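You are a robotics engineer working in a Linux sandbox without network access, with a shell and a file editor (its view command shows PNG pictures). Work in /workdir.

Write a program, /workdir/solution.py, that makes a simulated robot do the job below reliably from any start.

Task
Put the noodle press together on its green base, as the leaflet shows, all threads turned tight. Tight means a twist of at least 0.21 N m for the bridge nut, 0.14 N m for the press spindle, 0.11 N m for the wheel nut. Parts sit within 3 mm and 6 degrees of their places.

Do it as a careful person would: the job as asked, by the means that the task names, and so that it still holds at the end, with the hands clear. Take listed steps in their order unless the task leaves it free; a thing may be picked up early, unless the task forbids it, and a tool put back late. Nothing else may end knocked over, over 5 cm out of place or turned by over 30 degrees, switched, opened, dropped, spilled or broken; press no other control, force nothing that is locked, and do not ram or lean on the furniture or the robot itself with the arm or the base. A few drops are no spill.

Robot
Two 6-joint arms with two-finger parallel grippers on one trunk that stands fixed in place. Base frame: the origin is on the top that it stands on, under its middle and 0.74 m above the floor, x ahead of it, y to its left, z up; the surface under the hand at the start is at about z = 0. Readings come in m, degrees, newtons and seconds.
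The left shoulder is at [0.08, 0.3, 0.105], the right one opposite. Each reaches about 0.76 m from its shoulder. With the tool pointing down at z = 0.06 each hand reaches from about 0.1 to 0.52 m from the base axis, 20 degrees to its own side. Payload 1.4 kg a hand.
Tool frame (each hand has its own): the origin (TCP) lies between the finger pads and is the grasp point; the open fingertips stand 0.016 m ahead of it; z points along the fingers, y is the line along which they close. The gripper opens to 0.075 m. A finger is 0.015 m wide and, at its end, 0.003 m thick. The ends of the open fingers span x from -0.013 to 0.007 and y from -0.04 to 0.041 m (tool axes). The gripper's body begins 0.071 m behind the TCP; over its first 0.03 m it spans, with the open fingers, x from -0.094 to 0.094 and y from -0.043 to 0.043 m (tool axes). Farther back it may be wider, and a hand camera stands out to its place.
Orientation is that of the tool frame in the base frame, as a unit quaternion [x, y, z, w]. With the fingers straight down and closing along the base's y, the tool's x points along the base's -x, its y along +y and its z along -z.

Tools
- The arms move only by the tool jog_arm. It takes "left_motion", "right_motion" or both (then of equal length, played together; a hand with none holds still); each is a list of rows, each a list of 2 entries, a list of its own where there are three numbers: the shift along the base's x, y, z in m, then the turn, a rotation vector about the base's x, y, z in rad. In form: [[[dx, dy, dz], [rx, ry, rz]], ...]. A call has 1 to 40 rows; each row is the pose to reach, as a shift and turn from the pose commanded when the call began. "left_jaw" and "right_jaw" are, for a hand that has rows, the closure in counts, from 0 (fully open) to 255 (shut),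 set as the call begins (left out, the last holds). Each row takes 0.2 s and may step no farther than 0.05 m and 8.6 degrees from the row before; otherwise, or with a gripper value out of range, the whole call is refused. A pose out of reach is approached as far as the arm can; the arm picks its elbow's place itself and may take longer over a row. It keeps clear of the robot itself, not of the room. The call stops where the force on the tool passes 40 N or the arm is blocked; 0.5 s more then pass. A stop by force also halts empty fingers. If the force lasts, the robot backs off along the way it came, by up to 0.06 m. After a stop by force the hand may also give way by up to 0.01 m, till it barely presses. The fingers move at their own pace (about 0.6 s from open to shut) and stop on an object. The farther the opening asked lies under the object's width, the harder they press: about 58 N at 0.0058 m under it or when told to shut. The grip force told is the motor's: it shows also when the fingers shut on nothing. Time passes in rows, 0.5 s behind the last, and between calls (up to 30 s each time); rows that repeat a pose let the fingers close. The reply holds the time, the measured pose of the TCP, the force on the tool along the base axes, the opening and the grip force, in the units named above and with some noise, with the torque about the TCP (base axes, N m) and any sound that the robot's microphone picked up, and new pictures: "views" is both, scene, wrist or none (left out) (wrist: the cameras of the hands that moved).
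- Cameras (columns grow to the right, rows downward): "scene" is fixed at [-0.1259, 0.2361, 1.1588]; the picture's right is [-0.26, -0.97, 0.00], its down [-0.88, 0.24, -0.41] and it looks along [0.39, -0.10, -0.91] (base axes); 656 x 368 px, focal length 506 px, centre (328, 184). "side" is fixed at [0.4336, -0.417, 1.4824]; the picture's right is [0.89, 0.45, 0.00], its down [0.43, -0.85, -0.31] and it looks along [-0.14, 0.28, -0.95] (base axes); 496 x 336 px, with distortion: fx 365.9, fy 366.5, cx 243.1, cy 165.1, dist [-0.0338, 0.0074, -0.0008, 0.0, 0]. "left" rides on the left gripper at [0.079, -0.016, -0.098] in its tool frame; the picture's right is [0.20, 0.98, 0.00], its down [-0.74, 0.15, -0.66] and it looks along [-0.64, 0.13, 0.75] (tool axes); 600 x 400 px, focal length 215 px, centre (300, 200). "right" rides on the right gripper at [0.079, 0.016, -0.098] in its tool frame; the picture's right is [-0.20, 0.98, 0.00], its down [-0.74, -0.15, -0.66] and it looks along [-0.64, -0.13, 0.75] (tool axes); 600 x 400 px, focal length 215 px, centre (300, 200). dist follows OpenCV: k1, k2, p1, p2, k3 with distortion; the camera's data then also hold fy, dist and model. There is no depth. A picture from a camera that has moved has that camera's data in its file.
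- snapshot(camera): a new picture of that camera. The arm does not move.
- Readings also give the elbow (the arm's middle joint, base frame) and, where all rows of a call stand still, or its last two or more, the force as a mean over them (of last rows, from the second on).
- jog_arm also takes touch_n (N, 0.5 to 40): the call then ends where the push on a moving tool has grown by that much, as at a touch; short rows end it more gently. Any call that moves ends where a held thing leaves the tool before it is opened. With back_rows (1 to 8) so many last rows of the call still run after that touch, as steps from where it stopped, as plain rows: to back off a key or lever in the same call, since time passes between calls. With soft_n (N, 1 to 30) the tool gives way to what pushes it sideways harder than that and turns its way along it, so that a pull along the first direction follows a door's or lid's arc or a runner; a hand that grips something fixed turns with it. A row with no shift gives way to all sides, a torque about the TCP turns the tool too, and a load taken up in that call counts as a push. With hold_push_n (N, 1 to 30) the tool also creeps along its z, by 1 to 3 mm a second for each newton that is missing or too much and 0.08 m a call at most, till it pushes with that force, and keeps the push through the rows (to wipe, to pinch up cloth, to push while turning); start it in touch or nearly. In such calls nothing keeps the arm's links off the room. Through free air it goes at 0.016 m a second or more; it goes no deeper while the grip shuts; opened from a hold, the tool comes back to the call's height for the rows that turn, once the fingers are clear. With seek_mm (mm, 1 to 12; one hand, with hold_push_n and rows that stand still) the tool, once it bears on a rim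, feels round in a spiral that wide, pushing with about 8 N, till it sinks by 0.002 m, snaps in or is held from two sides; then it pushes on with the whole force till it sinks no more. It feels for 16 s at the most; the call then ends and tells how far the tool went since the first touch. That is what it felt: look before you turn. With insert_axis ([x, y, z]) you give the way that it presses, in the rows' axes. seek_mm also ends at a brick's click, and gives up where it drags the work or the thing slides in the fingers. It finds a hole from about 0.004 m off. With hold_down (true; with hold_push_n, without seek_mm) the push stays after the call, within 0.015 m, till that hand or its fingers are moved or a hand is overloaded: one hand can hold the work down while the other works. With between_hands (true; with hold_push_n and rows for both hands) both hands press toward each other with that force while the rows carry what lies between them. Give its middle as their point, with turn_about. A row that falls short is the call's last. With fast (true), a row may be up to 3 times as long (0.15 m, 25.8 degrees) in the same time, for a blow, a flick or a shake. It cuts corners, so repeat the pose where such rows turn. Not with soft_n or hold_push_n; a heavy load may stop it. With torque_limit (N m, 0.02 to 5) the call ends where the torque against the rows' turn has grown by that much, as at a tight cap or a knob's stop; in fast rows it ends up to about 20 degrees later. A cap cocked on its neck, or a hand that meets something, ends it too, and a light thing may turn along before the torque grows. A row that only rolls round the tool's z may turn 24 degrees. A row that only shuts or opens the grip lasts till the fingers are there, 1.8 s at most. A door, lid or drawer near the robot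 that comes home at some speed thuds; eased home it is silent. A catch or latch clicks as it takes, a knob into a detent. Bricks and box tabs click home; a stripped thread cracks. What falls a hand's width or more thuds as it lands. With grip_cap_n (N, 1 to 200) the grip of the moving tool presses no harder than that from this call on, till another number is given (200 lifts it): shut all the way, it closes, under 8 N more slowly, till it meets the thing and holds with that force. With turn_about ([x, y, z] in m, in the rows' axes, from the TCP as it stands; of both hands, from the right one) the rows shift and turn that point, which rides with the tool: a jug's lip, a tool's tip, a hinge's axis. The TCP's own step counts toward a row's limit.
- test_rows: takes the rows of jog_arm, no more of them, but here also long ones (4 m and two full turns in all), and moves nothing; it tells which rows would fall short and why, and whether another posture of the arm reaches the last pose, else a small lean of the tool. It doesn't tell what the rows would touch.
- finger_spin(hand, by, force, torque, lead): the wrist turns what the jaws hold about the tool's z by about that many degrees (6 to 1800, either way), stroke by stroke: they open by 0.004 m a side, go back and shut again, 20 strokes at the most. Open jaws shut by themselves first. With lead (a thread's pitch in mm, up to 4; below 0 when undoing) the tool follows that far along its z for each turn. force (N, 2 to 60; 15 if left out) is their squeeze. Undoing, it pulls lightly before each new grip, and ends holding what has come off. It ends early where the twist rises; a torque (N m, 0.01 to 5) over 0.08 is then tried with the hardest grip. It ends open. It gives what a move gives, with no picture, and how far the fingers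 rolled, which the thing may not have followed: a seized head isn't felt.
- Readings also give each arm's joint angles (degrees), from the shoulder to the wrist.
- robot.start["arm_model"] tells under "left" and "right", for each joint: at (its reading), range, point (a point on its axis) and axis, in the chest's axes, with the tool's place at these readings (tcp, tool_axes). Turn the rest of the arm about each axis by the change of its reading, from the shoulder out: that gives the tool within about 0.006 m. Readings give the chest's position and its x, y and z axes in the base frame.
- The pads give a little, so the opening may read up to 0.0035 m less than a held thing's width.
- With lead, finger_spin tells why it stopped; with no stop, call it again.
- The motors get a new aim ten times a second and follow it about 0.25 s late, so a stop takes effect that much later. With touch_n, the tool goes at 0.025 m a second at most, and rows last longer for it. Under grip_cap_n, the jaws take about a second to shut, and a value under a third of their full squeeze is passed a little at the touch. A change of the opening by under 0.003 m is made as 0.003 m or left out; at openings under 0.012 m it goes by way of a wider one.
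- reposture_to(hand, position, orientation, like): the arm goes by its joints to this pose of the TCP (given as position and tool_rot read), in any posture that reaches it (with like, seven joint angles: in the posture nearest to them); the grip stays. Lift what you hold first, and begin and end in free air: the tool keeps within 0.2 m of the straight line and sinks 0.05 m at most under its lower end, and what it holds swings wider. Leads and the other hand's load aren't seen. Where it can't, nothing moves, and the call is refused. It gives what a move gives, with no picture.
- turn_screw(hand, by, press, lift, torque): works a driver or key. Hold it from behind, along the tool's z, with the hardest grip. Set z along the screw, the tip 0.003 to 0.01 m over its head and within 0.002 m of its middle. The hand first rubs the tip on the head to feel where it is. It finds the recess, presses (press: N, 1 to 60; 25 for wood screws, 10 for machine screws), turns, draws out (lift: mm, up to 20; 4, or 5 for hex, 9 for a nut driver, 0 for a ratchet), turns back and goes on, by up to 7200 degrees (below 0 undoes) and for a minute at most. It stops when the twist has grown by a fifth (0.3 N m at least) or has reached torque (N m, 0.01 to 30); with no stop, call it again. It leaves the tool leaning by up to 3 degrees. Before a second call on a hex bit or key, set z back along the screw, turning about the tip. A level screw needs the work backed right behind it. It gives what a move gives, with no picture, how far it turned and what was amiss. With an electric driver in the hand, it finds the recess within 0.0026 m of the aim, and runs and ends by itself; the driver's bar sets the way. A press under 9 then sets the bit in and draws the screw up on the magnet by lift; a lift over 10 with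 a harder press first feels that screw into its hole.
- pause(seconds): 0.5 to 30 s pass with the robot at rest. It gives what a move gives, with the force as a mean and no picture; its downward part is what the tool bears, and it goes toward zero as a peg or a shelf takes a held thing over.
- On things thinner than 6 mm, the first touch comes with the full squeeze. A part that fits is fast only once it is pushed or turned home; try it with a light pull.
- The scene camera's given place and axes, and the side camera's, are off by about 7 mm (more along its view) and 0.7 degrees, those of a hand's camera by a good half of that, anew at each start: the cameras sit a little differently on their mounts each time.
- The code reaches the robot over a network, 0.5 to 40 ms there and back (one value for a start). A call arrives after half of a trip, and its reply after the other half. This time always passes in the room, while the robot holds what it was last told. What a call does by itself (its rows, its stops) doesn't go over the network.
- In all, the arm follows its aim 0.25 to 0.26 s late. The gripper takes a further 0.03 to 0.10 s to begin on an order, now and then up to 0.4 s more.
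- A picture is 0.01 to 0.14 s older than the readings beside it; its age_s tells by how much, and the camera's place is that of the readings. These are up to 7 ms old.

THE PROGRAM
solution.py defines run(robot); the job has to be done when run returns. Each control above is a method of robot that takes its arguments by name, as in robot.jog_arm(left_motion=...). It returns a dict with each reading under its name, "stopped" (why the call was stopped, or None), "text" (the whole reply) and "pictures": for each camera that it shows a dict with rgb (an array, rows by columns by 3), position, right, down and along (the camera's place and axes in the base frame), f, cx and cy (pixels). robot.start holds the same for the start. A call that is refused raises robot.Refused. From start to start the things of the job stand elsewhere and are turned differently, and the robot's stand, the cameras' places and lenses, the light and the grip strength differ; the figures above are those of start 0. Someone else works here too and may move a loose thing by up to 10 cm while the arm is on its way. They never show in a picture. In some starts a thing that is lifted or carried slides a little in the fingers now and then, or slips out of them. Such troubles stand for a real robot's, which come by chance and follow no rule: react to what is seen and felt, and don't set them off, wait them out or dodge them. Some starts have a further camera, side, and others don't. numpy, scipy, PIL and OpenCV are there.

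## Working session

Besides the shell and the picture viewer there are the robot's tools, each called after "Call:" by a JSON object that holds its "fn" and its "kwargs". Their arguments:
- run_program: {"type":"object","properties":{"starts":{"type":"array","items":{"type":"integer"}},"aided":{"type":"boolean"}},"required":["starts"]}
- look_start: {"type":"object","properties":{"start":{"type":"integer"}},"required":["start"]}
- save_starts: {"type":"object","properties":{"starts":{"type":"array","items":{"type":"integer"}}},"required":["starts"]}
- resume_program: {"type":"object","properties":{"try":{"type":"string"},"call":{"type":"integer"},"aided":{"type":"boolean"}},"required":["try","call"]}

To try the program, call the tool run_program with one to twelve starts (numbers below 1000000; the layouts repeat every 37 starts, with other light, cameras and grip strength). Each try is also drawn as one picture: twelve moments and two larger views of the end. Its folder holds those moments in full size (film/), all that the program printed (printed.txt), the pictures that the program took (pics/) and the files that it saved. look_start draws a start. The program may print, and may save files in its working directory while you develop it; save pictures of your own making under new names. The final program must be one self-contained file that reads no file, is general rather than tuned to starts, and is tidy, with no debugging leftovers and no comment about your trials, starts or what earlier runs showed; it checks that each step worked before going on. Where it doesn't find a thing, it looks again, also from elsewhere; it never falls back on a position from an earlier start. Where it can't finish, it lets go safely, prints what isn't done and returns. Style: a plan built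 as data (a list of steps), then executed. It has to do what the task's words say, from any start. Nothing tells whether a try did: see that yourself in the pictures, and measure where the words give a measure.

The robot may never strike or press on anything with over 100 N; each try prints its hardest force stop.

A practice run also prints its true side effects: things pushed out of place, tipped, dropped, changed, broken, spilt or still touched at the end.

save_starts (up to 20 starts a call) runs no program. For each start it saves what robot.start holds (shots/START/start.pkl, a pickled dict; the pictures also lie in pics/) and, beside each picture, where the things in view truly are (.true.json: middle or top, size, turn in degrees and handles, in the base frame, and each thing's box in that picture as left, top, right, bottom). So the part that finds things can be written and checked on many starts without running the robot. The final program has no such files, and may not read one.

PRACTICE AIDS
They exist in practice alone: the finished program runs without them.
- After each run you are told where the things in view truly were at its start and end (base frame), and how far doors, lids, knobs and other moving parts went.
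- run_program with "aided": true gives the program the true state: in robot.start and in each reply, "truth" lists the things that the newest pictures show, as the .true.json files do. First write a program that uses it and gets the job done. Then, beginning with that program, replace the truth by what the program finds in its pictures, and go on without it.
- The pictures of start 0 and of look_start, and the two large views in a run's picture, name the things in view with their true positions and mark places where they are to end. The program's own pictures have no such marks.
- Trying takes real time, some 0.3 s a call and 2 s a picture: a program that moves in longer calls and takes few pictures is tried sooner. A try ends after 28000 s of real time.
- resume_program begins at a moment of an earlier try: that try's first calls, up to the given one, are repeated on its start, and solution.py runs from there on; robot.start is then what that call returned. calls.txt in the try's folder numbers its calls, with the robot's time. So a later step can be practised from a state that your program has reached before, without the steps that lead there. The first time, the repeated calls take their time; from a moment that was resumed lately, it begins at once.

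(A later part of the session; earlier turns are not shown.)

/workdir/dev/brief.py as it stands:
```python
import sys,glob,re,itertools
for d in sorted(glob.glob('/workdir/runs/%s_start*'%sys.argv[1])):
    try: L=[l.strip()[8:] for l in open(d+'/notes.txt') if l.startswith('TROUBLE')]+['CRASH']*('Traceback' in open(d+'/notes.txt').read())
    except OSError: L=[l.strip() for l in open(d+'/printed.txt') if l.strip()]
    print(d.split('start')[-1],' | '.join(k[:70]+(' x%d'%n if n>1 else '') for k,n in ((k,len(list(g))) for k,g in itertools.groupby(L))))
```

Call:
{"fn": "run_program", "kwargs": {"starts": [139,140,141,142,143,144,145,146], "aided": true}}

```text
start 139: the program ran to its end; ended at 1559 s after 637 calls; force stops 0; side effects: none; picture: runs/053_start139/film.png
truly, at the start (base frame, m): drip pan middle [0.176, 0.219, 0.009], turned -10.0 degrees; noodle sieve middle [0.216, 0.411, 0.013], turned 86.0 degrees; barrel yoke middle [0.406, 0.295, 0.008], turned -109.0 degrees; noodle die middle [0.212, -0.446, 0.007], turned -20.0 degrees; dough barrel middle [0.189, -0.168, 0.03], turned -131.0 degrees; wooden plunger middle [0.506, -0.069, 0.04], turned -172.0 degrees; thrust pad middle [0.242, -0.308, 0.009], turned 5.0 degrees; press bridge middle [0.547, 0.387, 0.012], turned 120.0 degrees; short pillar middle [0.472, 0.117, 0.028], turned -112.0 degrees; tall pillar middle [0.444, -0.13, 0.05], turned -76.0 degrees; short pillar middle [0.338, -0.109, 0.028], turned -160.0 degrees; tall pillar middle [0.385, -0.143, 0.05], turned -111.0 degrees; hand wheel middle [0.372, 0.605, 0.006], turned 109.0 degrees; bridge nut middle [0.426, -0.439, 0.01], turned -124.0 degrees; bridge nut middle [0.497, -0.18, 0.01], turned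 58.0 degrees; press spindle middle [0.496, 0.021, 0.013], turned 41.0 degrees
truly, at the end (base frame, m): drip pan middle [0.361, 0.05, 0.027], turned 52.0 degrees; noodle sieve middle [0.36, 0.05, 0.034], turned 34.0 degrees; barrel yoke middle [0.406, 0.295, 0.008], turned -109.0 degrees; noodle die middle [0.212, -0.446, 0.007], turned -20.0 degrees; dough barrel middle [0.189, -0.168, 0.03], turned -131.0 degrees; wooden plunger middle [0.506, -0.069, 0.04], turned -172.0 degrees; thrust pad middle [0.242, -0.308, 0.009], turned 5.0 degrees; press bridge middle [0.547, 0.387, 0.012], turned 120.0 degrees; short pillar middle [0.342, 0.038, 0.035], turned -139.0 degrees; tall pillar middle [0.444, -0.13, 0.05], turned -76.0 degrees; short pillar middle [0.338, -0.109, 0.028], turned -160.0 degrees; tall pillar middle [0.385, -0.143, 0.05], turned -111.0 degrees; hand wheel middle [0.372, 0.605, 0.006], turned 109.0 degrees; bridge nut middle [0.426, -0.439, 0.01], turned -124.0 degrees; bridge nut middle [0.497, -0.18, 0.01], turned 58.0 degrees; press spindle middle [0.496, 0.021, 0.013], turned 41.0 degrees

start 140: the program ran to its end; ended at 3119 s after 1328 calls; force stops 1, the hardest at 54 N; side effects: none; picture: runs/053_start140/film.png
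truly, at the start (base frame, m): drip pan middle [0.125, 0.056, 0.009], turned 85.0 degrees; noodle sieve middle [0.192, 0.231, 0.013], turned -121.0 degrees; barrel yoke middle [0.392, 0.232, 0.008], turned -82.0 degrees; noodle die middle [0.301, -0.266, 0.007], turned 129.0 degrees; dough barrel middle [0.204, -0.135, 0.03], turned 167.0 degrees; wooden plunger middle [0.303, -0.47, 0.04], turned -42.0 degrees; thrust pad middle [0.322, -0.361, 0.009], turned 32.0 degrees; press bridge middle [0.545, 0.245, 0.012], turned 102.0 degrees; short pillar middle [0.127, -0.051, 0.028], turned 70.0 degrees; tall pillar middle [0.394, -0.253, 0.05], turned -95.0 degrees; short pillar middle [0.48, -0.134, 0.028], turned -152.0 degrees; tall pillar middle [0.467, -0.225, 0.05], turned -77.0 degrees; hand wheel middle [0.5, 0.469, 0.006], turned 109.0 degrees; bridge nut middle [0.508, -0.307, 0.01], turned -160.0 degrees; bridge nut middle [0.125, -0.231, 0.01], turned 142.0 degrees; press spindle middle [0.438, -0.459, 0.013], turned 174.0 degrees
truly, at the end (base frame, m): drip pan middle [0.361, -0.05, 0.027], turned 48.0 degrees; noodle sieve middle [0.362, -0.05, 0.034], turned 107.0 degrees; barrel yoke middle [0.359, -0.051, 0.081], turned -90.0 degrees; noodle die middle [0.359, -0.051, 0.09], turned 137.0 degrees; dough barrel middle [0.36, -0.051, 0.116], turned -87.0 degrees; wooden plunger middle [0.36, -0.051, 0.126], turned -31.0 degrees; thrust pad middle [0.36, -0.05, 0.167], turned 72.0 degrees; press bridge middle [0.359, -0.051, 0.195], turned 90.0 degrees; short pillar middle [0.36, -0.133, 0.045], turned 97.0 degrees; tall pillar middle [0.36, -0.132, 0.133], turned -75.0 degrees; short pillar middle [0.359, 0.032, 0.045], turned -130.0 degrees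; tall pillar middle [0.36, 0.032, 0.133], turned -46.0 degrees; hand wheel middle [0.359, -0.051, 0.231], turned 67.0 degrees; bridge nut middle [0.36, -0.132, 0.207], turned -104.0 degrees; bridge nut middle [0.359, 0.032, 0.207], turned -95.0 degrees; press spindle middle [0.359, -0.051, 0.212], turned -51.0 degrees

start 141: the program ran to its end; ended at 3653 s after 1622 calls; force stops 0; side effects: np plunger was dropped, not set down; np nut0 was dropped, not set down; np high1 was dropped, not set down; picture: runs/053_start141/film.png
truly, at the start (base frame, m): drip pan middle [0.154, 0.001, 0.009], turned 73.0 degrees; noodle sieve middle [0.429, 0.095, 0.013], turned 129.0 degrees; barrel yoke middle [0.546, 0.312, 0.008], turned 92.0 degrees; noodle die middle [0.067, -0.494, 0.007], turned -168.0 degrees; dough barrel middle [0.27, -0.365, 0.03], turned -99.0 degrees; wooden plunger middle [0.172, -0.402, 0.04], turned -20.0 degrees; thrust pad middle [0.297, -0.545, 0.009], turned 45.0 degrees; press bridge middle [0.38, 0.211, 0.012], turned -177.0 degrees; short pillar middle [0.499, -0.041, 0.028], turned 118.0 degrees; tall pillar middle [0.483, -0.273, 0.05], turned -59.0 degrees; short pillar middle [0.284, -0.451, 0.028], turned 160.0 degrees; tall pillar middle [0.365, -0.447, 0.05], turned -62.0 degrees; hand wheel middle [0.349, 0.381, 0.006], turned -96.0 degrees; bridge nut middle [0.545, -0.627, 0.01], turned 105.0 degrees; bridge nut middle [0.179, -0.246, 0.01], turned 160.0 degrees; press spindle middle [0.321, -0.651, 0.013], turned -173.0 degrees
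truly, at the end (base frame, m): drip pan middle [0.359, -0.15, 0.027], turned 40.0 degrees; noodle sieve middle [0.359, -0.151, 0.034], turned 88.0 degrees; barrel yoke middle [0.36, -0.151, 0.081], turned 90.0 degrees; noodle die middle [0.36, -0.15, 0.09], turned -68.0 degrees; dough barrel middle [0.36, -0.15, 0.116], turned -49.0 degrees; wooden plunger middle [0.36, -0.15, 0.126], turned 30.0 degrees; thrust pad middle [0.36, -0.15, 0.167], turned 116.0 degrees; press bridge middle [0.36, -0.151, 0.195], turned 90.0 degrees; short pillar middle [0.359, -0.068, 0.045], turned 22.0 degrees; tall pillar middle [0.361, -0.068, 0.133], turned -38.0 degrees; short pillar middle [0.36, -0.232, 0.045], turned -139.0 degrees; tall pillar middle [0.36, -0.232, 0.133], turned -165.0 degrees; hand wheel middle [0.36, -0.151, 0.231], turned -109.0 degrees; bridge nut middle [0.36, -0.232, 0.207], turned 166.0 degrees; bridge nut middle [0.36, -0.068, 0.207], turned 82.0 degrees; press spindle middle [0.36, -0.151, 0.212], turned -60.0 degrees

start 142: the program ran to its end; ended at 2515 s after 1028 calls; force stops 0; side effects: none; picture: runs/053_start142/film.png
truly, at the start (base frame, m): drip pan middle [0.335, 0.283, 0.009], turned -108.0 degrees; noodle sieve middle [0.452, 0.541, 0.013], turned 130.0 degrees; barrel yoke middle [0.663, 0.309, 0.008], turned -136.0 degrees; noodle die middle [0.125, 0.102, 0.007], turned -114.0 degrees; dough barrel middle [0.23, 0.001, 0.03], turned 73.0 degrees; wooden plunger middle [0.101, -0.098, 0.04], turned -106.0 degrees; thrust pad middle [0.433, -0.251, 0.009], turned -1.0 degrees; press bridge middle [0.732, 0.255, 0.012], turned 34.0 degrees; short pillar middle [0.553, 0.082, 0.028], turned 49.0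 degrees; tall pillar middle [0.325, -0.027, 0.05], turned -107.0 degrees; short pillar middle [0.388, -0.188, 0.028], turned 4.0 degrees; tall pillar middle [0.294, -0.096, 0.05], turned -127.0 degrees; hand wheel middle [0.51, 0.37, 0.006], turned -121.0 degrees; bridge nut middle [0.29, 0.055, 0.01], turned -156.0 degrees; bridge nut middle [0.15, -0.293, 0.01], turned -72.0 degrees; press spindle middle [0.21, -0.199, 0.013], turned -36.0 degrees
truly, at the end (base frame, m): drip pan middle [0.432, 0.135, 0.027], turned -75.0 degrees; noodle sieve middle [0.432, 0.135, 0.034], turned 126.0 degrees; barrel yoke middle [0.431, 0.135, 0.081], turned -135.0 degrees; noodle die middle [0.431, 0.135, 0.09], turned -90.0 degrees; dough barrel middle [0.431, 0.135, 0.116], turned 87.0 degrees; wooden plunger middle [0.432, 0.134, 0.126], turned -11.0 degrees; thrust pad middle [0.431, 0.134, 0.167], turned 39.0 degrees; press bridge middle [0.554, 0.105, 0.055], turned 140.0 degrees; short pillar middle [0.49, 0.193, 0.046], turned -5.0 degrees; tall pillar middle [0.49, 0.193, 0.133], turned -75.0 degrees; short pillar middle [0.374, 0.077, 0.046], turned 29.0 degrees; tall pillar middle [0.374, 0.076, 0.133], turned -103.0 degrees; hand wheel middle [0.51, 0.37, 0.006], turned -121.0 degrees; bridge nut middle [0.29, 0.055, 0.01], turned -156.0 degrees; bridge nut middle [0.15, -0.293, 0.01], turned -72.0 degrees; press spindle middle [0.21, -0.199, 0.013], turned -36.0 degrees

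start 143: the program ran to its end; ended at 2550 s after 1018 calls; force stops 0; side effects: none; picture: runs/053_start143/film.png
truly, at the start (base frame, m): drip pan middle [0.22, -0.013, 0.009], turned -138.0 degrees; noodle sieve middle [0.124, 0.154, 0.013], turned 64.0 degrees; barrel yoke middle [0.38, 0.03, 0.008], turned -95.0 degrees; noodle die middle [0.181, -0.139, 0.007], turned 114.0 degrees; dough barrel middle [0.474, -0.759, 0.03], turned -146.0 degrees; wooden plunger middle [0.307, -0.41, 0.04], turned 161.0 degrees; thrust pad middle [0.234, -0.689, 0.009], turned -161.0 degrees; press bridge middle [0.48, -0.077, 0.012], turned -97.0 degrees; short pillar middle [0.3, -0.478, 0.028], turned 84.0 degrees; tall pillar middle [0.492, -0.361, 0.05], turned -103.0 degrees; short pillar middle [0.187, -0.246, 0.028], turned -70.0 degrees; tall pillar middle [0.427, -0.439, 0.05], turned -109.0 degrees; hand wheel middle [0.426, 0.215, 0.006], turned 77.0 degrees; bridge nut middle [0.584, -0.482, 0.01], turned -76.0 degrees; bridge nut middle [0.046, -0.524, 0.01], turned -149.0 degrees; press spindle middle [0.38, -0.606, 0.013], turned -100.0 degrees
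truly, at the end (base frame, m): drip pan middle [0.36, -0.25, 0.027], turned 84.0 degrees; noodle sieve middle [0.36, -0.25, 0.034], turned 59.0 degrees; barrel yoke middle [0.361, -0.251, 0.081], turned -90.0 degrees; noodle die middle [0.36, -0.25, 0.09], turned 82.0 degrees; dough barrel middle [0.36, -0.251, 0.116], turned -97.0 degrees; wooden plunger middle [0.36, -0.251, 0.126], turned 90.0 degrees; thrust pad middle [0.361, -0.25, 0.167], turned -87.0 degrees; press bridge middle [0.359, -0.25, 0.195], turned -90.0 degrees; short pillar middle [0.36, -0.332, 0.045], turned 95.0 degrees; tall pillar middle [0.361, -0.168, 0.133], turned -113.0 degrees; short pillar middle [0.361, -0.168, 0.045], turned -61.0 degrees; tall pillar middle [0.36, -0.333, 0.133], turned -110.0 degrees; hand wheel middle [0.359, -0.25, 0.231], turned 58.0 degrees; bridge nut middle [0.36, -0.168, 0.207], turned 9.0 degrees; bridge nut middle [0.36, -0.332, 0.207], turned 39.0 degrees; press spindle middle [0.359, -0.25, 0.212], turned -112.0 degrees

start 144: the program ran to its end; ended at 3129 s after 1413 calls; force stops 0; side effects: none; picture: runs/053_start144/film.png
truly, at the start (base frame, m): drip pan middle [0.15, -0.184, 0.009], turned 95.0 degrees; noodle sieve middle [0.126, 0.0, 0.013], turned -25.0 degrees; barrel yoke middle [0.344, 0.013, 0.008], turned -101.0 degrees; noodle die middle [0.302, -0.444, 0.007], turned -38.0 degrees; dough barrel middle [0.411, -0.71, 0.03], turned 51.0 degrees; wooden plunger middle [0.173, -0.566, 0.04], turned 5.0 degrees; thrust pad middle [0.187, -0.73, 0.009], turned 26.0 degrees; press bridge middle [0.474, -0.034, 0.012], turned -91.0 degrees; short pillar middle [0.389, -0.421, 0.028], turned -56.0 degrees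; tall pillar middle [0.481, -0.438, 0.05], turned -112.0 degrees; short pillar middle [0.516, -0.652, 0.028], turned 124.0 degrees; tall pillar middle [0.511, -0.498, 0.05], turned -109.0 degrees; hand wheel middle [0.46, 0.206, 0.006], turned 113.0 degrees; bridge nut middle [0.36, -0.631, 0.01], turned -73.0 degrees; bridge nut middle [0.108, -0.501, 0.01], turned -114.0 degrees; press spindle middle [0.581, -0.496, 0.013], turned 16.0 degrees
truly, at the end (base frame, m): drip pan middle [0.361, -0.249, 0.027], turned 41.0 degrees; noodle sieve middle [0.36, -0.25, 0.034], turned -173.0 degrees; barrel yoke middle [0.361, -0.251, 0.081], turned -90.0 degrees; noodle die middle [0.361, -0.25, 0.09], turned 1.0 degrees; dough barrel middle [0.36, -0.25, 0.116], turned 107.0 degrees; wooden plunger middle [0.36, -0.249, 0.126], turned 84.0 degrees; press bridge middle [0.36, -0.251, 0.195], turned -90.0 degrees; short pillar middle [0.36, -0.169, 0.045], turned -22.0 degrees; tall pillar middle [0.361, -0.168, 0.133], turned -84.0 degrees; tall pillar middle [0.36, -0.332, 0.133], turned -89.0 degrees; hand wheel middle [0.36, -0.251, 0.231], turned 87.0 degrees; bridge nut middle [0.36, -0.332, 0.207], turned 2.0 degrees; bridge nut middle [0.36, -0.168, 0.207], turned -41.0 degrees; press spindle middle [0.36, -0.251, 0.212], turned 79.0 degrees; wheel nut middle [0.36, -0.251, 0.245], turned 54.0 degrees; spindle holder middle [0.46, -0.57, 0.018], turned -90.0 degrees

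start 145: the program ran to its end; ended at 2589 s after 1346 calls; force stops 0; side effects: none; picture: runs/053_start145/film.png
truly, at the start (base frame, m): drip pan middle [0.197, 0.046, 0.009], turned -97.0 degrees; noodle sieve middle [0.267, 0.283, 0.013], turned 85.0 degrees; barrel yoke middle [0.399, 0.211, 0.008], turned 89.0 degrees; noodle die middle [0.291, -0.227, 0.007], turned -154.0 degrees; dough barrel middle [0.534, -0.519, 0.03], turned 56.0 degrees; wooden plunger middle [0.179, -0.295, 0.04], turned 178.0 degrees; thrust pad middle [0.387, -0.565, 0.009], turned -101.0 degrees; press bridge middle [0.557, 0.299, 0.012], turned 168.0 degrees; short pillar middle [0.226, -0.509, 0.028], turned 148.0 degrees; tall pillar middle [0.514, -0.2, 0.05], turned -107.0 degrees; short pillar middle [0.443, -0.237, 0.028], turned 7.0 degrees; tall pillar middle [0.329, -0.354, 0.05], turned -124.0 degrees; hand wheel middle [0.542, 0.463, 0.006], turned 31.0 degrees; bridge nut middle [0.394, -0.387, 0.01], turned 23.0 degrees; bridge nut middle [0.238, -0.1, 0.01], turned -78.0 degrees; press spindle middle [0.498, -0.32, 0.013], turned 166.0 degrees
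truly, at the end (base frame, m): drip pan middle [0.359, -0.05, 0.027], turned -129.0 degrees; noodle sieve middle [0.359, -0.05, 0.034], turned -25.0 degrees; barrel yoke middle [0.361, -0.049, 0.081], turned 90.0 degrees; noodle die middle [0.36, -0.05, 0.09], turned -145.0 degrees; dough barrel middle [0.36, -0.051, 0.116], turned 86.0 degrees; wooden plunger middle [0.36, -0.05, 0.126], turned -115.0 degrees; thrust pad middle [0.36, -0.049, 0.167], turned -27.0 degrees; press bridge middle [0.36, -0.049, 0.195], turned 89.0 degrees; short pillar middle [0.361, -0.132, 0.045], turned -116.0 degrees; tall pillar middle [0.361, 0.032, 0.133], turned -66.0 degrees; short pillar middle [0.36, 0.032, 0.045], turned 27.0 degrees; tall pillar middle [0.36, -0.132, 0.133], turned -80.0 degrees; hand wheel middle [0.36, -0.049, 0.231], turned -56.0 degrees; bridge nut middle [0.36, -0.132, 0.207], turned 86.0 degrees; bridge nut middle [0.36, 0.032, 0.207], turned 2.0 degrees; press spindle middle [0.36, -0.049, 0.212], turned -113.0 degrees

start 146: the program ran to its end; ended at 3116 s after 1330 calls; force stops 0; side effects: none; picture: runs/053_start146/film.png
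truly, at the start (base frame, m): drip pan middle [0.139, -0.09, 0.009], turned 60.0 degrees; noodle sieve middle [0.21, 0.083, 0.013], turned 146.0 degrees; barrel yoke middle [0.393, -0.008, 0.008], turned -83.0 degrees; noodle die middle [0.179, -0.384, 0.007], turned 41.0 degrees; dough barrel middle [0.096, -0.536, 0.03], turned -23.0 degrees; wooden plunger middle [0.187, -0.222, 0.04], turned -53.0 degrees; thrust pad middle [0.293, -0.441, 0.009], turned -60.0 degrees; press bridge middle [0.529, -0.005, 0.012], turned 56.0 degrees; short pillar middle [0.327, -0.578, 0.028], turned -78.0 degrees; tall pillar middle [0.332, -0.392, 0.05], turned -87.0 degrees; short pillar middle [0.267, -0.721, 0.028], turned -5.0 degrees; tall pillar middle [0.469, -0.426, 0.05], turned -59.0 degrees; hand wheel middle [0.53, 0.181, 0.006], turned 29.0 degrees; bridge nut middle [0.274, -0.6, 0.01], turned 17.0 degrees; bridge nut middle [0.461, -0.683, 0.01], turned 15.0 degrees; press spindle middle [0.319, -0.672, 0.013], turned 170.0 degrees
truly, at the end (base frame, m): drip pan middle [0.361, -0.249, 0.027], turned 29.0 degrees; noodle sieve middle [0.361, -0.25, 0.034], turned 104.0 degrees; barrel yoke middle [0.36, -0.249, 0.081], turned -90.0 degrees; noodle die middle [0.36, -0.25, 0.09], turned 92.0 degrees; dough barrel middle [0.36, -0.251, 0.116], turned 162.0 degrees; wooden plunger middle [0.361, -0.251, 0.126], turned -34.0 degrees; thrust pad middle [0.36, -0.251, 0.167], turned -32.0 degrees; press bridge middle [0.36, -0.251, 0.195], turned 90.0 degrees; short pillar middle [0.361, -0.168, 0.045], turned -8.0 degrees; tall pillar middle [0.36, -0.168, 0.133], turned -48.0 degrees; short pillar middle [0.36, -0.332, 0.045], turned 45.0 degrees; tall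 pillar middle [0.359, -0.332, 0.133], turned -65.0 degrees; hand wheel middle [0.359, -0.251, 0.231], turned 39.0 degrees; bridge nut middle [0.36, -0.168, 0.207], turned -148.0 degrees; bridge nut middle [0.36, -0.332, 0.207], turned 4.0 degrees; press spindle middle [0.36, -0.251, 0.212], turned -80.0 degrees
```

```bash
cd /workdir; ls; du -sh runs; cd dev; python brief.py 053 | head -120
```

```text
cache
dev
pics
runs
shots
solution.py
src
src_047
src_050
start0
tab.py
v
5.7G	runs
139 short pillar: test drop | short pillar: it can't be set down as it is held | short pillar: test drop | short pillar: the fingers didn't get it | short pillar: it isn't where it was | short pillar: it is nowhere to be seen x4 | short pillar: the fingers didn't get it | short pillar: it isn't where it was | short pillar: it is nowhere to be seen x5 | Stopped: the short pillar could not be fitted.  Not done: short pillar
140 drip pan: it isn't where it was | noodle sieve: it doesn't go in | noodle sieve: it can't be set down as it is held | noodle sieve: it isn't where it was | dough barrel: test drop x3 | wooden plunger: test drop x4 | hand wheel: test drop
141 short pillar: test drop | barrel yoke: the arm was stopped on its way | barrel yoke: it can't be set down as it is held | wooden plunger: test drop x2 | tall pillar: test drop x3 | press bridge: test drop | bridge nut: test drop x5
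142 drip pan: test drop | press bridge: it doesn't go in | press bridge: it doesn't sit in its place | press bridge: it is nowhere to be seen x3 | press bridge: a close look doesn't show it | press bridge: it is nowhere to be seen x10 | Stopped: the press bridge could not be fitted.  Not done: press bridge
143 wooden plunger: it isn't where it was | wooden plunger: test drop x2
144 noodle sieve: test drop x3 | short pillar: test drop | barrel yoke: it can't be set down as it is held | barrel yoke: test drop x2 | barrel yoke: it can't be set down as it is held | thrust pad: test drop | press spindle: test drop | wheel nut: the fingers didn't get it | wheel nut: test drop | wheel nut: it isn't where it was | wheel nut: it is nowhere to be seen
145 bridge nut: test drop x4 | hand wheel: it isn't where it was | wheel nut: the fingers didn't get it x16 | Stopped: the wheel nut could not be fitted.  Not done: wheel nut.
146 noodle die: test drop | noodle die: it isn't where it was | dough barrel: test drop x2 | bridge nut: test drop x3 | hand wheel: it isn't where it was
```

```bash
cd /workdir; ls runs/053_start142 | head -30; grep -n "" runs/053_start142/notes.txt | sed -n '1,400p' | grep -i -n "bridge" | head -60
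```

```text
calls.txt
film
film.png
log.pkl
look0040.pkl
look0042.pkl
look0047.pkl
look0050.pkl
look0052.pkl
look0054.pkl
look0058.pkl
look0060.pkl
look0064.pkl
look0067.pkl
look0069.pkl
look0079.pkl
look0090.pkl
look0095.pkl
look0097.pkl
look0101.pkl
look0105.pkl
look0107.pkl
look0114.pkl
look0115.pkl
look0121.pkl
look0127.pkl
look0129.pkl
look0133.pkl
look0136.pkl
look0138.pkl
169:169:STEP 11 press bridge
200:200:TROUBLE press bridge: it doesn't go in
208:208:TROUBLE press bridge: it doesn't sit in its place
216:216:TROUBLE press bridge: it is nowhere to be seen
224:224:TROUBLE press bridge: it is nowhere to be seen
232:232:TROUBLE press bridge: it is nowhere to be seen
240:240:TROUBLE press bridge: a close look doesn't show it
246:246:TROUBLE press bridge: it is nowhere to be seen
252:252:TROUBLE press bridge: it is nowhere to be seen
258:258:TROUBLE press bridge: it is nowhere to be seen
264:264:TROUBLE press bridge: it is nowhere to be seen
270:270:TROUBLE press bridge: it is nowhere to be seen
276:276:TROUBLE press bridge: it is nowhere to be seen
282:282:TROUBLE press bridge: it is nowhere to be seen
288:288:TROUBLE press bridge: it is nowhere to be seen
294:294:TROUBLE press bridge: it is nowhere to be seen
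300:300:TROUBLE press bridge: it is nowhere to be seen
301:301:TROUBLE Stopped: the press bridge could not be fitted.  Not done: press bridge, bridge nut, bridge nut, press spindle, hand wheel, wheel nut.
```

```bash
cd /workdir; cat src/70_job.py
```

```text
# ---------------------------------------------------------------- the job

# A part goes to x on the base, in or on another part.  Heights (mm) are those of its foot: where it
# begins to engage and where it ends.  It goes the last millimetres (turn) only by turning, and a
# thread must then bear the torque (N m).
Step = namedtuple("Step", "kind x on entry seat turn torque", defaults=[0, 0])
PLAN = [
    Step("drip pan", 0, "base", 22, 18),
    Step("noodle sieve", 0, "drip pan", 35, 21),
    Step("short pillar", ROD_X, "base", 211, 18),
    Step("short pillar", -ROD_X, "base", 211, 18),
    Step("barrel yoke", 0, "base", 211, 73),
    Step("noodle die", 0, "barrel yoke", 89, 83),
    Step("dough barrel", 0, "noodle die", 97, 86),
    Step("wooden plunger", 0, "dough barrel", 146, 86),
    Step("thrust pad", 0, "wooden plunger", 165, 158),
    Step("tall pillar", ROD_X, "base", 211, 83),
    Step("tall pillar", -ROD_X, "base", 211, 83),
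    Step("press bridge", 0, "base", 211, 183),
    Step("bridge nut", ROD_X, "base", 211, 197, 7.3, 0.21),
    Step("bridge nut", -ROD_X, "base", 211, 197, 7.3, 0.21),
    Step("press spindle", 0, "press bridge", 207, 176, 9.5, 0.14),
    Step("hand wheel", 0, "press spindle", 247, 225, 9),
    Step("wheel nut", 0, "press spindle", 247, 237, 5.5, 0.11),
]
OUTLOOKS = np.array([[-12, -15, 87, 80, -8, -72], [-2, -22, 99, 78, -33, -99], [54, -2, 88, 77, -53, -106],
                     [89, -20, 108, 81, -64, -104], [58, -18, 94, 81, 21, 72], [1, -24, 104, 81, 42, 104]]) * DEG
SURVEY = [*OUTLOOKS[:4], PARK, *OUTLOOKS[4:], PARK]
SWINGS = np.array([0, -16, 10]) * DEG
ATTEMPTS = 16


class Job:
    def __init__(self, robot):
        self.robot, self.world = robot, World()
        self.mishaps = Trouble, robot.Refused, ValueError, cv2.error
        self.world.note(robot.start)
        self.arms = {hand: Arm(robot, self.world, hand) for hand in SIDE}
        self.views, self.wanted = [], None
        self.ruled_out, self.failed_grips, self.spent_spots = [], [], []

    # ------------------------------------------------------------ seeing

    def rise(self, arm):
        """Lifts the tool straight up, leaning it outward as much as the wrist needs."""
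        start = arm.pose
        tilts = np.arange(0, 60, 2)[:, None] * DEG * np.r_[0, 0, 0, np.sin(arm.q[0]), -np.cos(arm.q[0]), 0]
        path = [arm.q]
        for height in np.arange(0.015, 0.28 - start[2, 3], 0.015):
            q = arm.joints(shift(z=height) @ nudged(start, tilts))
            path.append(q[np.minimum(joint_leeway(q), 3 * DEG).argmax()])
        if len(path) > 1:
            arm.follow(paced(arm.hand, np.array(path), 0.5))

    def pictures(self, *arms):
        """New views from the cameras of these arms."""
        reply = self.robot.jog_arm(views="wrist", **{arm.hand + "_motion": [[[0, 0, 0], [0, 0, 0]]] for arm in arms})
        self.world.note(reply)
        for arm in self.arms.values():
            arm.check_hold(reply)
        return [self.world.view(arm.hand, reply["pictures"][arm.hand]) for arm in arms]

    def overviews(self):
        return [self.world.view(camera, self.robot.snapshot(camera=camera)["pictures"][camera])
                for camera in self.robot.start["pictures"] if camera not in SIDE]

    @contextmanager
    def keeping_views(self):
        try:
            yield
        finally:
            self.world.kept = []

    def gather(self, swing):
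        """Adds views of the whole table to the kept ones, from outlooks that are swung aside by an angle."""
        for hand, postures in (("left", [PARK]), ("right", SURVEY), ("left", SURVEY)):
            for q in postures:
                self.arms[hand].travel(mirrored(hand, q if q is PARK else q + np.r_[swing, np.zeros(5)]))
                if q is not PARK:
                    self.world.kept += self.pictures(self.arms[hand])
        self.world.kept += self.overviews()

    def survey(self):
        world = self.world
        world.kept = [world.view(camera, picture) for camera, picture in self.robot.start["pictures"].items()]
        for arm in self.arms.values():
            self.rise(arm)
        for swing in SWINGS:
            self.gather(swing)
            if sum(len(sightings(world, view, ["base"], 0.6)) for view in world.kept) >= 4:
                break
        map_table(world, world.kept)
        if missing(world, "base"):
            raise Trouble("the base is nowhere to be seen")
        find_leaflet(world, world.kept, world.the("base"))
        world.add("wall", backward(world.pose(world.the("base"))), spread_of(1, 1))
        if not take_stock(world, world.kept):
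            self.gather(SWINGS[1])
            take_stock(world, world.kept)
        align_spokes(world, world.kept, world.the("hand wheel"))
        world.kept = []

    def look(self, *arms):
        """Fits the world to new pictures from these arms; gives each seen thing's support."""
        self.views = self.pictures(*arms)
        supports = self.study(self.views)
        doubtful = built_support(supports) < 0.3 * len(arms)
        if doubtful and follow_base(self.world, self.views + self.overviews()) > 0.006:
            raise Trouble("the base has shifted")
        return supports

    def study(self, views):
        world = self.world
        for thing in world.present:
            if thing.holder:
                world.loosen(thing, spread_of([0.4, 0.1, 0.4], 0.5), np.zeros(3))
            else:
                world.loosen(thing, resting_spread(thing.kind, thing.anchor, 0.3, 0.1))
        supports, changed = world.supports(world.fit(views)), False
        for thing, support in supports.items():
            if thing.holder:
                changed |= self.follow_slide(views, thing, support)
            elif support < 0.3 and not thing.fitted and thing.kind != "base":
                if paints_of(thing.kind) or thing is self.wanted or len(views) > 2:
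                    thing.lost = True
                    changed |= locate(world, views, thing, NEARBY, least_support(thing.kind) + 0.1)
                    thing.lost = False
            if thing.kind == "hand wheel" and not thing.holder and (support > 0.3 or changed):
                align_spokes(world, views, thing)
        return world.supports(world.fit(views)) if changed else supports

    def follow_slide(self, views, thing, support):
        """Tries whether the views show a held thing slid or tipped in the fingers."""
        if support > (0.9 if len(views) > 1 else 0.6):
            return False
        world, arm, large = self.world, self.arms[thing.holder], bounding_ball(thing.kind)[1] > 0.025
        top = max([0] + [piece.high for piece in SHAPES[thing.kind] if 2.2 * piece.radius > arm.opening])
        slides = [(drop, 0) for drop in np.arange(0, max(top - inverse(world.local(thing))[2, 3], MM), 0.007)]
        if support < 0.75:
            slides += product((0, 0.007), (0, -10, 10) if large else [0])
        poses = [shift(*-drop * arm.pose[2, :3]) @ turn(1, angle * DEG) @ world.local(thing) for drop, angle in dict.fromkeys(slides)]
        if support < 0.4:
            poses.append(inverse(arm.hold.pose))
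        return world.try_poses(views, thing, poses, spread_of([2.5, 1, 2.5], [2, 4, 2] if large else [1, 2, 1]), support + 0.06) > 0

    def find_on_base(self, step, thing):
        """Looks from two sides whether a thing is in its place, or stuck on the way there."""
        world, seat = self.world, self.seat_pose(step)
        for arm in sorted(self.arms.values(), key=lambda arm: length((arm.pose - seat)[:3, 3])):
            arm.travel(viewpoint(world, arm.space(), middle_of(thing.kind, seat), 0.22, 40 * DEG))
        support = self.look(*self.arms.values()).get(thing, 0.65)
        poses = list(seat @ shift(z=np.linspace(step.turn, step.entry - step.seat, 3) * MM))
        for piece in SHAPES[thing.kind]:
            if piece.colour == "hole":
                poses += list(poses[0] @ shift(piece.x) @ turn(2, np.array([8, -8, 16, -16]) * DEG) @ shift(-piece.x))
        if world.try_poses(self.views, thing, [seat, *poses], spread_of(4, 4), max(support - 0.05, 0.4)):
            thing.lost = False
        thing.fitted = self.sits(thing, seat, step.turn * MM * bool(step.torque))

    def sits(self, thing, seat, leeway=0.0):
        """Whether the thing is seen on its seat, or up to so far above it."""
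        pose = inverse(seat) @ self.world.pose(thing)
        off = pose[:3, 3] - np.clip(pose[2, 3], 0, leeway) * UP
        return not thing.lost and length(off) < 0.0035 and pose[2, 2] > np.cos(6 * DEG)

    def look_at(self, arm, point, distance, elevation, across=None):
        """Adds a view of a point on the table to the kept ones."""
        self.park(self.arms[OTHER[arm.hand]])
        arm.travel(viewpoint(self.world, arm.space(), point, distance, elevation * DEG, across))
        self.look(arm)
        self.world.kept += self.views

    def nearest_arms(self, point):
        return sorted(self.arms.values(), key=lambda arm: length(arm_root(arm.hand) - point))

    def find(self, thing):
        """Seeks a lost thing: from over its last place with either hand, then all over the table."""
        world = self.world
        last = middle_of(thing.kind, world.pose(thing)) * [1, 1, 0]
        with self.keeping_views():
            for arm in self.nearest_arms(last):
                self.look_at(arm, last, 0.32, 65)
                reach = NEARBY * (2 if paints_of(thing.kind) else 1)
                if locate(world, world.kept, thing, reach, least_support(thing.kind) + 0.1, True, self.ruled_out):
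                    break
            else:
                self.gather(RANDOM.uniform(*SWINGS[1:]))
                self.study(world.kept[2:])
                if not locate(world, world.kept, thing, ANYWHERE, least_support(thing.kind), True, self.ruled_out):
                    self.ruled_out = []
                    raise Trouble("it is nowhere to be seen")
        if thing.kind not in LYING:
            self.inspect(thing)

    def inspect(self, thing):
        """Looks closely at a thing, from above and from where its ends differ most, to tell how it rests."""
        world, kind = self.world, thing.kind
        arm = self.nearest_arms(world.pose(thing)[:3, 3])[0]
        with self.keeping_views():
            for distance, elevation in ((0.18, 70), (0.13 + height_of(kind) / 2, 35)):
                pose = world.pose(thing)
                across = pose[:3, 2] if kind in LYING else np.cross(UP, pose[:3, 2])
                self.look_at(arm, middle_of(kind, pose), distance, elevation, across)
                thing.lost = True
                locate(world, world.kept, thing, 0.06, 0.3, True, hunches=[pose])
            if thing.lost:
                self.ruled_out.append(middle_of(kind, world.pose(thing)))
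                raise Trouble("a close look doesn't show it")
            settle_attitude(world, world.kept, thing)

    # ------------------------------------------------------------ taking and setting down

    def park(self, arm):
        if joint_travel(arm.q - mirrored(arm.hand, PARK)) > 0.03:
            arm.travel(mirrored(arm.hand, PARK))

    def untangle(self):
        """Makes room when an arm is hemmed in: each hand backs off to where it has most, and an empty one parks."""
        for arm in self.arms.values():
            with suppress(*self.mishaps):
                poses = shift(*0.02 * np.mgrid[-1:2, -1:2, 0:3].reshape(3, -1)) @ arm.pose
                q = arm.joints(poses)
                rooms = arm.space().room(q) + arm.space().room((q + arm.q) / 2)
                arm.glide(poses[np.argmax(rooms - (joint_leeway(q) < 0))], 0.3)
                if not arm.held:
                    self.park(arm)

    def allowed(self, hand, pose):
        """Whether a grip is worth trying: it hasn't failed, and the robot's own guard lets the tool there."""
        arm = self.arms[hand]
        if any(length(step_between(pose, failed) / spread_of(15, 20)) < 1 for failed in self.failed_grips):
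            return False
        if min(length(pose[:2, 3] - arm_root(side)[:2]) for side in SIDE) > 0.27 and pose[0, 3] > 0.2:
            return True
        self.park(self.arms[OTHER[hand]])
        rows = step_between(tool_pose(hand, arm.aim), tool_pose(hand, np.linspace(arm.aim, arm.joints(shift(z=-0.004) @ pose), 40)))
        return not re.search(r"40 \(row", self.robot.test_rows(**{hand + "_motion": rows.reshape(-1, 2, 3).tolist()})["text"])

    def approach(self, thing, transfer):
        """Puts the open fingers round the thing, checking on the way that it is there; tells whether they got there."""
        world, arm, hold = self.world, self.arms[transfer.hand], transfer.hold

        def above(height):
            pose = world.pose(thing) @ transfer.spin @ hold.pose
            return pose @ shift(z=-height) if transfer.towed or thing.holder else shift(z=height) @ pose

        planned, clear, arm.hold = above(0), above(hover(thing.kind)), hold
        if not thing.holder:
            self.park(self.arms[OTHER[arm.hand]])
        arm.stay(opening=hold.opening)
        arm.travel(arm.joints(clear))
        for height in (0.015, 0.0):
            if self.look(arm).get(thing, 1) < least_support(thing.kind) - 0.19 and not thing.holder:
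                self.ruled_out.append(middle_of(thing.kind, world.pose(thing)))
                self.failed_grips.append(planned)
                world.lose(thing)
            if thing.lost or length(step_between(planned, above(0)) / spread_of(12, 12)) > 1:
                arm.glide(clear)
                raise Trouble("it isn't where it was")
            arm.glide(above(height))
        return arm.settle(above(0), 1.2 * MM) < 0.004

    def pick(self, thing, transfer):
        arm = self.arms[transfer.hand]
        grasped = self.approach(thing, transfer) and arm.grasp()
        taken_at, lift = arm.pose, shift(z=lift_for(self.world, thing))
        if grasped:
            arm.attach(thing, transfer.spin)
            arm.glide(lift @ taken_at, 0.4)
            if arm.read("force")[2] > -8 or (arm.pose - lift @ taken_at)[2, 3] > -0.025:
                arm.settle(lift @ taken_at, 0.012, 1)
                self.look(arm)
                return
        self.failed_grips.append(taken_at)
        arm.release()
        arm.glide(lift @ taken_at)
        self.look(arm)
        raise Trouble("the fingers didn't get it")

    def turn_over(self, thing):
        """Passes a thing that is held from beneath to the other hand, which holds it from above."""
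        giver, taker = self.arms[thing.holder], self.arms[OTHER[thing.holder]]
        transfer = Chooser(self.world, thing).meeting(giver)
        giver.travel(giver.joints(transfer.goal @ inverse(self.world.local(thing))))
        grasped = self.approach(thing, transfer) and taker.grasp()
        emptied = giver if grasped else taker
        emptied.release()
        if grasped:
            taker.attach(thing, transfer.spin)
        emptied.glide(emptied.pose @ shift(z=-hover(thing.kind)))
        self.look(giver, taker)
        if not grasped:
            raise BadGrip("the other hand didn't get it")

    def tow(self, thing, transfer):
        """Drags the thing over the table, and looks where it has got to."""
        world, arm = self.world, self.arms[transfer.hand]
        way = shift(*(transfer.goal - world.pose(thing))[:2, 3])
        self.approach(thing, transfer)
        arm.stay(opening=0, grip_cap_n=30)
        arm.glide(way @ arm.pose, 0.25, push=0 if transfer.hold.width else 3, pressing=True)
        arm.release()
        arm.glide(arm.pose @ shift(z=-hover(thing.kind)))
        world.put(thing, transfer.goal, spread_of(1, 1))
        world.lose(thing)

    def watch(self, berth, elevation):
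        """Sends the other hand to where its camera sees the berth's entry from the side."""
        world, arm, watcher = self.world, berth.arm, self.arms[OTHER[berth.arm.hand]]
        space, mouth = Space(world, watcher.hand, watcher.opening, other_q=berth.postures()), berth.seat()[:3, 3] + berth.entry * UP
        across = mouth - (arm.pose @ world.mount(arm.hand))[:3, 3]
        watcher.travel(viewpoint(world, space, mouth, 0.18, elevation, across))

    def bring(self, berth, elevation=20 * DEG):
        """Carries the held thing to just over its entry, and lines it up under both cameras."""
        arm = berth.arm
        self.park(self.arms[OTHER[arm.hand]])
        arm.travel(arm.joints(berth.tool(berth.entry + 0.022)))
        self.watch(berth, elevation)
        for height in (0.01, 0.004):
            self.look(*self.arms.values())
            arm.glide(berth.tool(berth.entry + height))
        arm.settle(berth.tool(berth.entry + 0.003), 0.9 * MM)

    def let_go(self, berth, height=0.0, on=None):
        """Leaves the thing at this height over its seat; tells whether both cameras then show it there."""
        world, arm, thing = self.world, berth.arm, berth.thing
        left_at, seat = world.pose(thing), shift(z=height) @ berth.seat()
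        aside = np.clip((left_at - seat)[:2, 3], -MM, MM) if on else (left_at - seat)[:2, 3]
        arm.release()
        thing.fitted = bool(on)
        world.put(thing, shift(*aside) @ seat @ turn(2, yaw_of(inverse(seat) @ left_at)),
                  spread_of([1, 1, 0.5], [0.3, 0.3, 1]) if on else resting_spread(thing.kind, seat, 2, 2), on)
        arm.glide(shift(z=0.02) @ arm.pose, 0.4)
        views = self.pictures(*self.arms.values())
        support = self.study(views).get(thing, 1)
        if support < 0.6 and not world.try_poses(views, thing, [left_at], spread_of(3, 4), max(support + 0.2, 0.55)) and support < 0.25:
            world.lose(thing)
        arm.glide(shift(z=berth.entry - height - berth.rest + 0.008) @ arm.pose, 0.6)
        return self.sits(thing, shift(z=height) @ berth.seat())

    def set_down(self, arm, spot=None):
        """Puts the held thing on the table."""
        if spot is None:
            spot = Chooser(self.world, arm.held, self.spent_spots).spot_for(arm.hand, arm.hold)
        self.spent_spots.append(middle_of(arm.held.kind, spot))
        berth = Berth(arm, arm.held, spot.copy, hover(arm.held.kind) - 0.022, False)
        self.bring(berth, 30 * DEG)
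        berth.sink(0, 0.5 * MM)
        self.let_go(berth)

    def lower(self, arm):
        """Puts the held thing straight down on whatever is under it."""
        start, thing = arm.pose, arm.held
        for _ in range(40):
            arm.nudge(np.r_[-0.01 * UP, 0, 0, 0])
            if arm.read("force")[2] > 5.5:
                break
        arm.release()
        self.world.lose(thing)
        arm.glide(start)

    def put_away(self, arm):
        try:
            self.set_down(arm)
        except BadGrip:
            self.lower(arm)

    # ------------------------------------------------------------ the steps

    def place_of(self, step):
        return self.world.pose(self.world.the("base")) @ shift(step.x * MM, 0, step.seat * MM)

    def seat_pose(self, step):
        """Where a part goes in: as near to its place as the part that takes it allows."""
        seat, below = self.place_of(step), self.world.pose(self.world.the(step.on))
        aside = (below @ shift(step.x * MM, 0, step.entry * MM - below[2, 3]) - seat)[:2, 3]
        return shift(*unit(aside) * max(length(aside) - 0.5 * MM, 0)) @ seat

    def take(self, step, thing):
        """Gets the thing into a hand, held so that it can go to its place."""
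        for _ in range(6):
            if thing.lost:
                self.find(thing)
            if thing.kind in LYING:
                self.inspect(thing)
            rise = (step.entry - step.seat) * MM + 0.025
            transfer = Chooser(self.world, thing, self.spent_spots).choose(self.seat_pose(step), rise, step.turn > 0, self.allowed)
            if not transfer:
                self.failed_grips = []
                self.world.lose(thing)
                raise Trouble("neither hand can take it where it seems to be")
            if transfer.towed:
                self.tow(thing, transfer)
                continue
            self.pick(thing, transfer)
            if thing.kind in BARS and self.world.pose(thing)[2, 2] < 0.7:
                self.turn_over(thing)
            if transfer.goal is None:
                return
            self.set_down(self.arms[thing.holder], transfer.goal)
        raise Trouble("no grip suits its place")

    def fit(self, step, thing, attempt):
        """Puts the held thing in its place, or into the start of its thread."""
        arm = self.arms[thing.holder]
        berth = Berth(arm, thing, partial(self.seat_pose, step), (step.entry - step.seat) * MM, step.turn > 0,
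                      slide=0.04 if step.x and not step.turn else 0.0)
        self.bring(berth, (20, 40, 10)[attempt % 3] * DEG)
        height, look = step.turn * MM if step.torque else 0.0, partial(self.look, *self.arms.values())
        has_play, off_centre = not (step.turn or step.x), 2 * MM if colour_of(thing.kind) == "rim" else 1.1 * MM
        try:
            berth.insert(step.turn * MM + berth.rest, look)
            if step.turn and not step.torque:
                berth.key()
            look()
            if not berth.is_down(height + berth.rest) or length(berth.offset[:2]) > 0.005:
                raise Trouble("it doesn't go in")
            if step.torque:
                berth.start_thread()
            if has_play:
                berth.centre(self.place_of(step))
        except Trouble:
            if berth.withdraw() or not arm.held:
                raise
        thing.fitted = self.let_go(berth, height, self.world.the("base"))
        if thing.fitted and has_play and length(berth.way_to(self.place_of(step))) > off_centre:
            berth.regrip()
            berth.centre(self.place_of(step))
            thing.fitted = self.let_go(berth, height, self.world.the("base"))
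        if not thing.fitted:
            raise Trouble("it doesn't sit in its place")

    def screw(self, step, thing):
        """Turns a thing that has caught its thread down till it is tight."""
        world, chooser = self.world, Chooser(self.world, thing)
        hand, hold = chooser.options[chooser.rate_goal(self.seat_pose(step), 0.035, True).argmax()]
        arm, seat = self.arms[hand], partial(self.seat_pose, step)
        arm.hold, height = hold, np.clip((world.pose(thing) - seat())[2, 3], MM, step.turn * MM)
        berth = Berth(arm, thing, seat, 0.012, True)
        self.park(self.arms[OTHER[hand]])
        arm.stay(opening=hold.opening)
        arm.travel(arm.joints(berth.tool(height + 0.025)))
        self.watch(berth, 20 * DEG)
        self.look(*self.arms.values())
        arm.glide(berth.tool(height))
        arm.settle(berth.tool(height), 1.2 * MM)
        world.loosen(thing, spread_of([0, 0, step.turn / 2], 0))
        try:
            berth.tighten(height, step.torque)
        except Trouble:
            arm.release()
            arm.glide(shift(z=0.025) @ arm.pose)
            self.look(*self.arms.values())
            raise
        world.put(thing, seat(), spread_of(1, 1))
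        if not self.let_go(berth, 0.0, world.the("base")):
            raise Trouble("it is tight short of its place")

    def do(self, step):
        """Carries a step out; after a mishap it goes on from whatever state that left."""
        spare = [thing for thing in self.world.things if thing.kind == step.kind and not thing.fitted]
        thing = min(spare, key=lambda thing: (thing.lost, length((self.world.pose(thing) - self.seat_pose(step))[:2, 3])))
        self.wanted, regrip = thing, False
        self.ruled_out, self.failed_grips, self.spent_spots = [], [], []
        for attempt in range(ATTEMPTS):
            held_before = bool(thing.holder)
            try:
                if thing.holder and regrip:
                    self.put_away(self.arms[thing.holder])
                    if thing.kind in TUMBLING and not thing.lost:
                        self.inspect(thing)
                aside = length((self.world.pose(thing) - self.seat_pose(step))[:2, 3])
                if not (thing.fitted or thing.holder) and aside < (0.08 if thing.lost else 0.02):
                    self.find_on_base(step, thing)
                if not (thing.fitted or thing.holder):
                    self.take(step, thing)
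                if not thing.fitted:
                    self.fit(step, thing, attempt)
                if step.torque:
                    self.screw(step, thing)
                return
            except self.mishaps as trouble:
                print(f"{step.kind}: {trouble}")
                regrip = isinstance(trouble, BadGrip) or (held_before and not regrip)
                if isinstance(trouble, NoWay):
                    self.untangle()
        raise Trouble(f"the {step.kind} could not be fitted")

    def leave(self):
        """Sets down what is still held, and clears the hands off the work."""
        for arm in sorted(self.arms.values(), key=lambda arm: not arm.held):
            for empty in (self.put_away, self.put_away, self.lower):
                with suppress(*self.mishaps):
                    if arm.held:
                        empty(arm)
            with suppress(*self.mishaps):
                self.park(arm)


def run(robot):
    job, steps = Job(robot), list(PLAN)
    try:
        job.survey()
        while steps:
            job.do(steps[0])
            steps.pop(0)
    except job.mishaps as trouble:
        print(f"Stopped: {trouble}.  Not done: {', '.join(step.kind for step in steps)}.")
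    job.leave()
```

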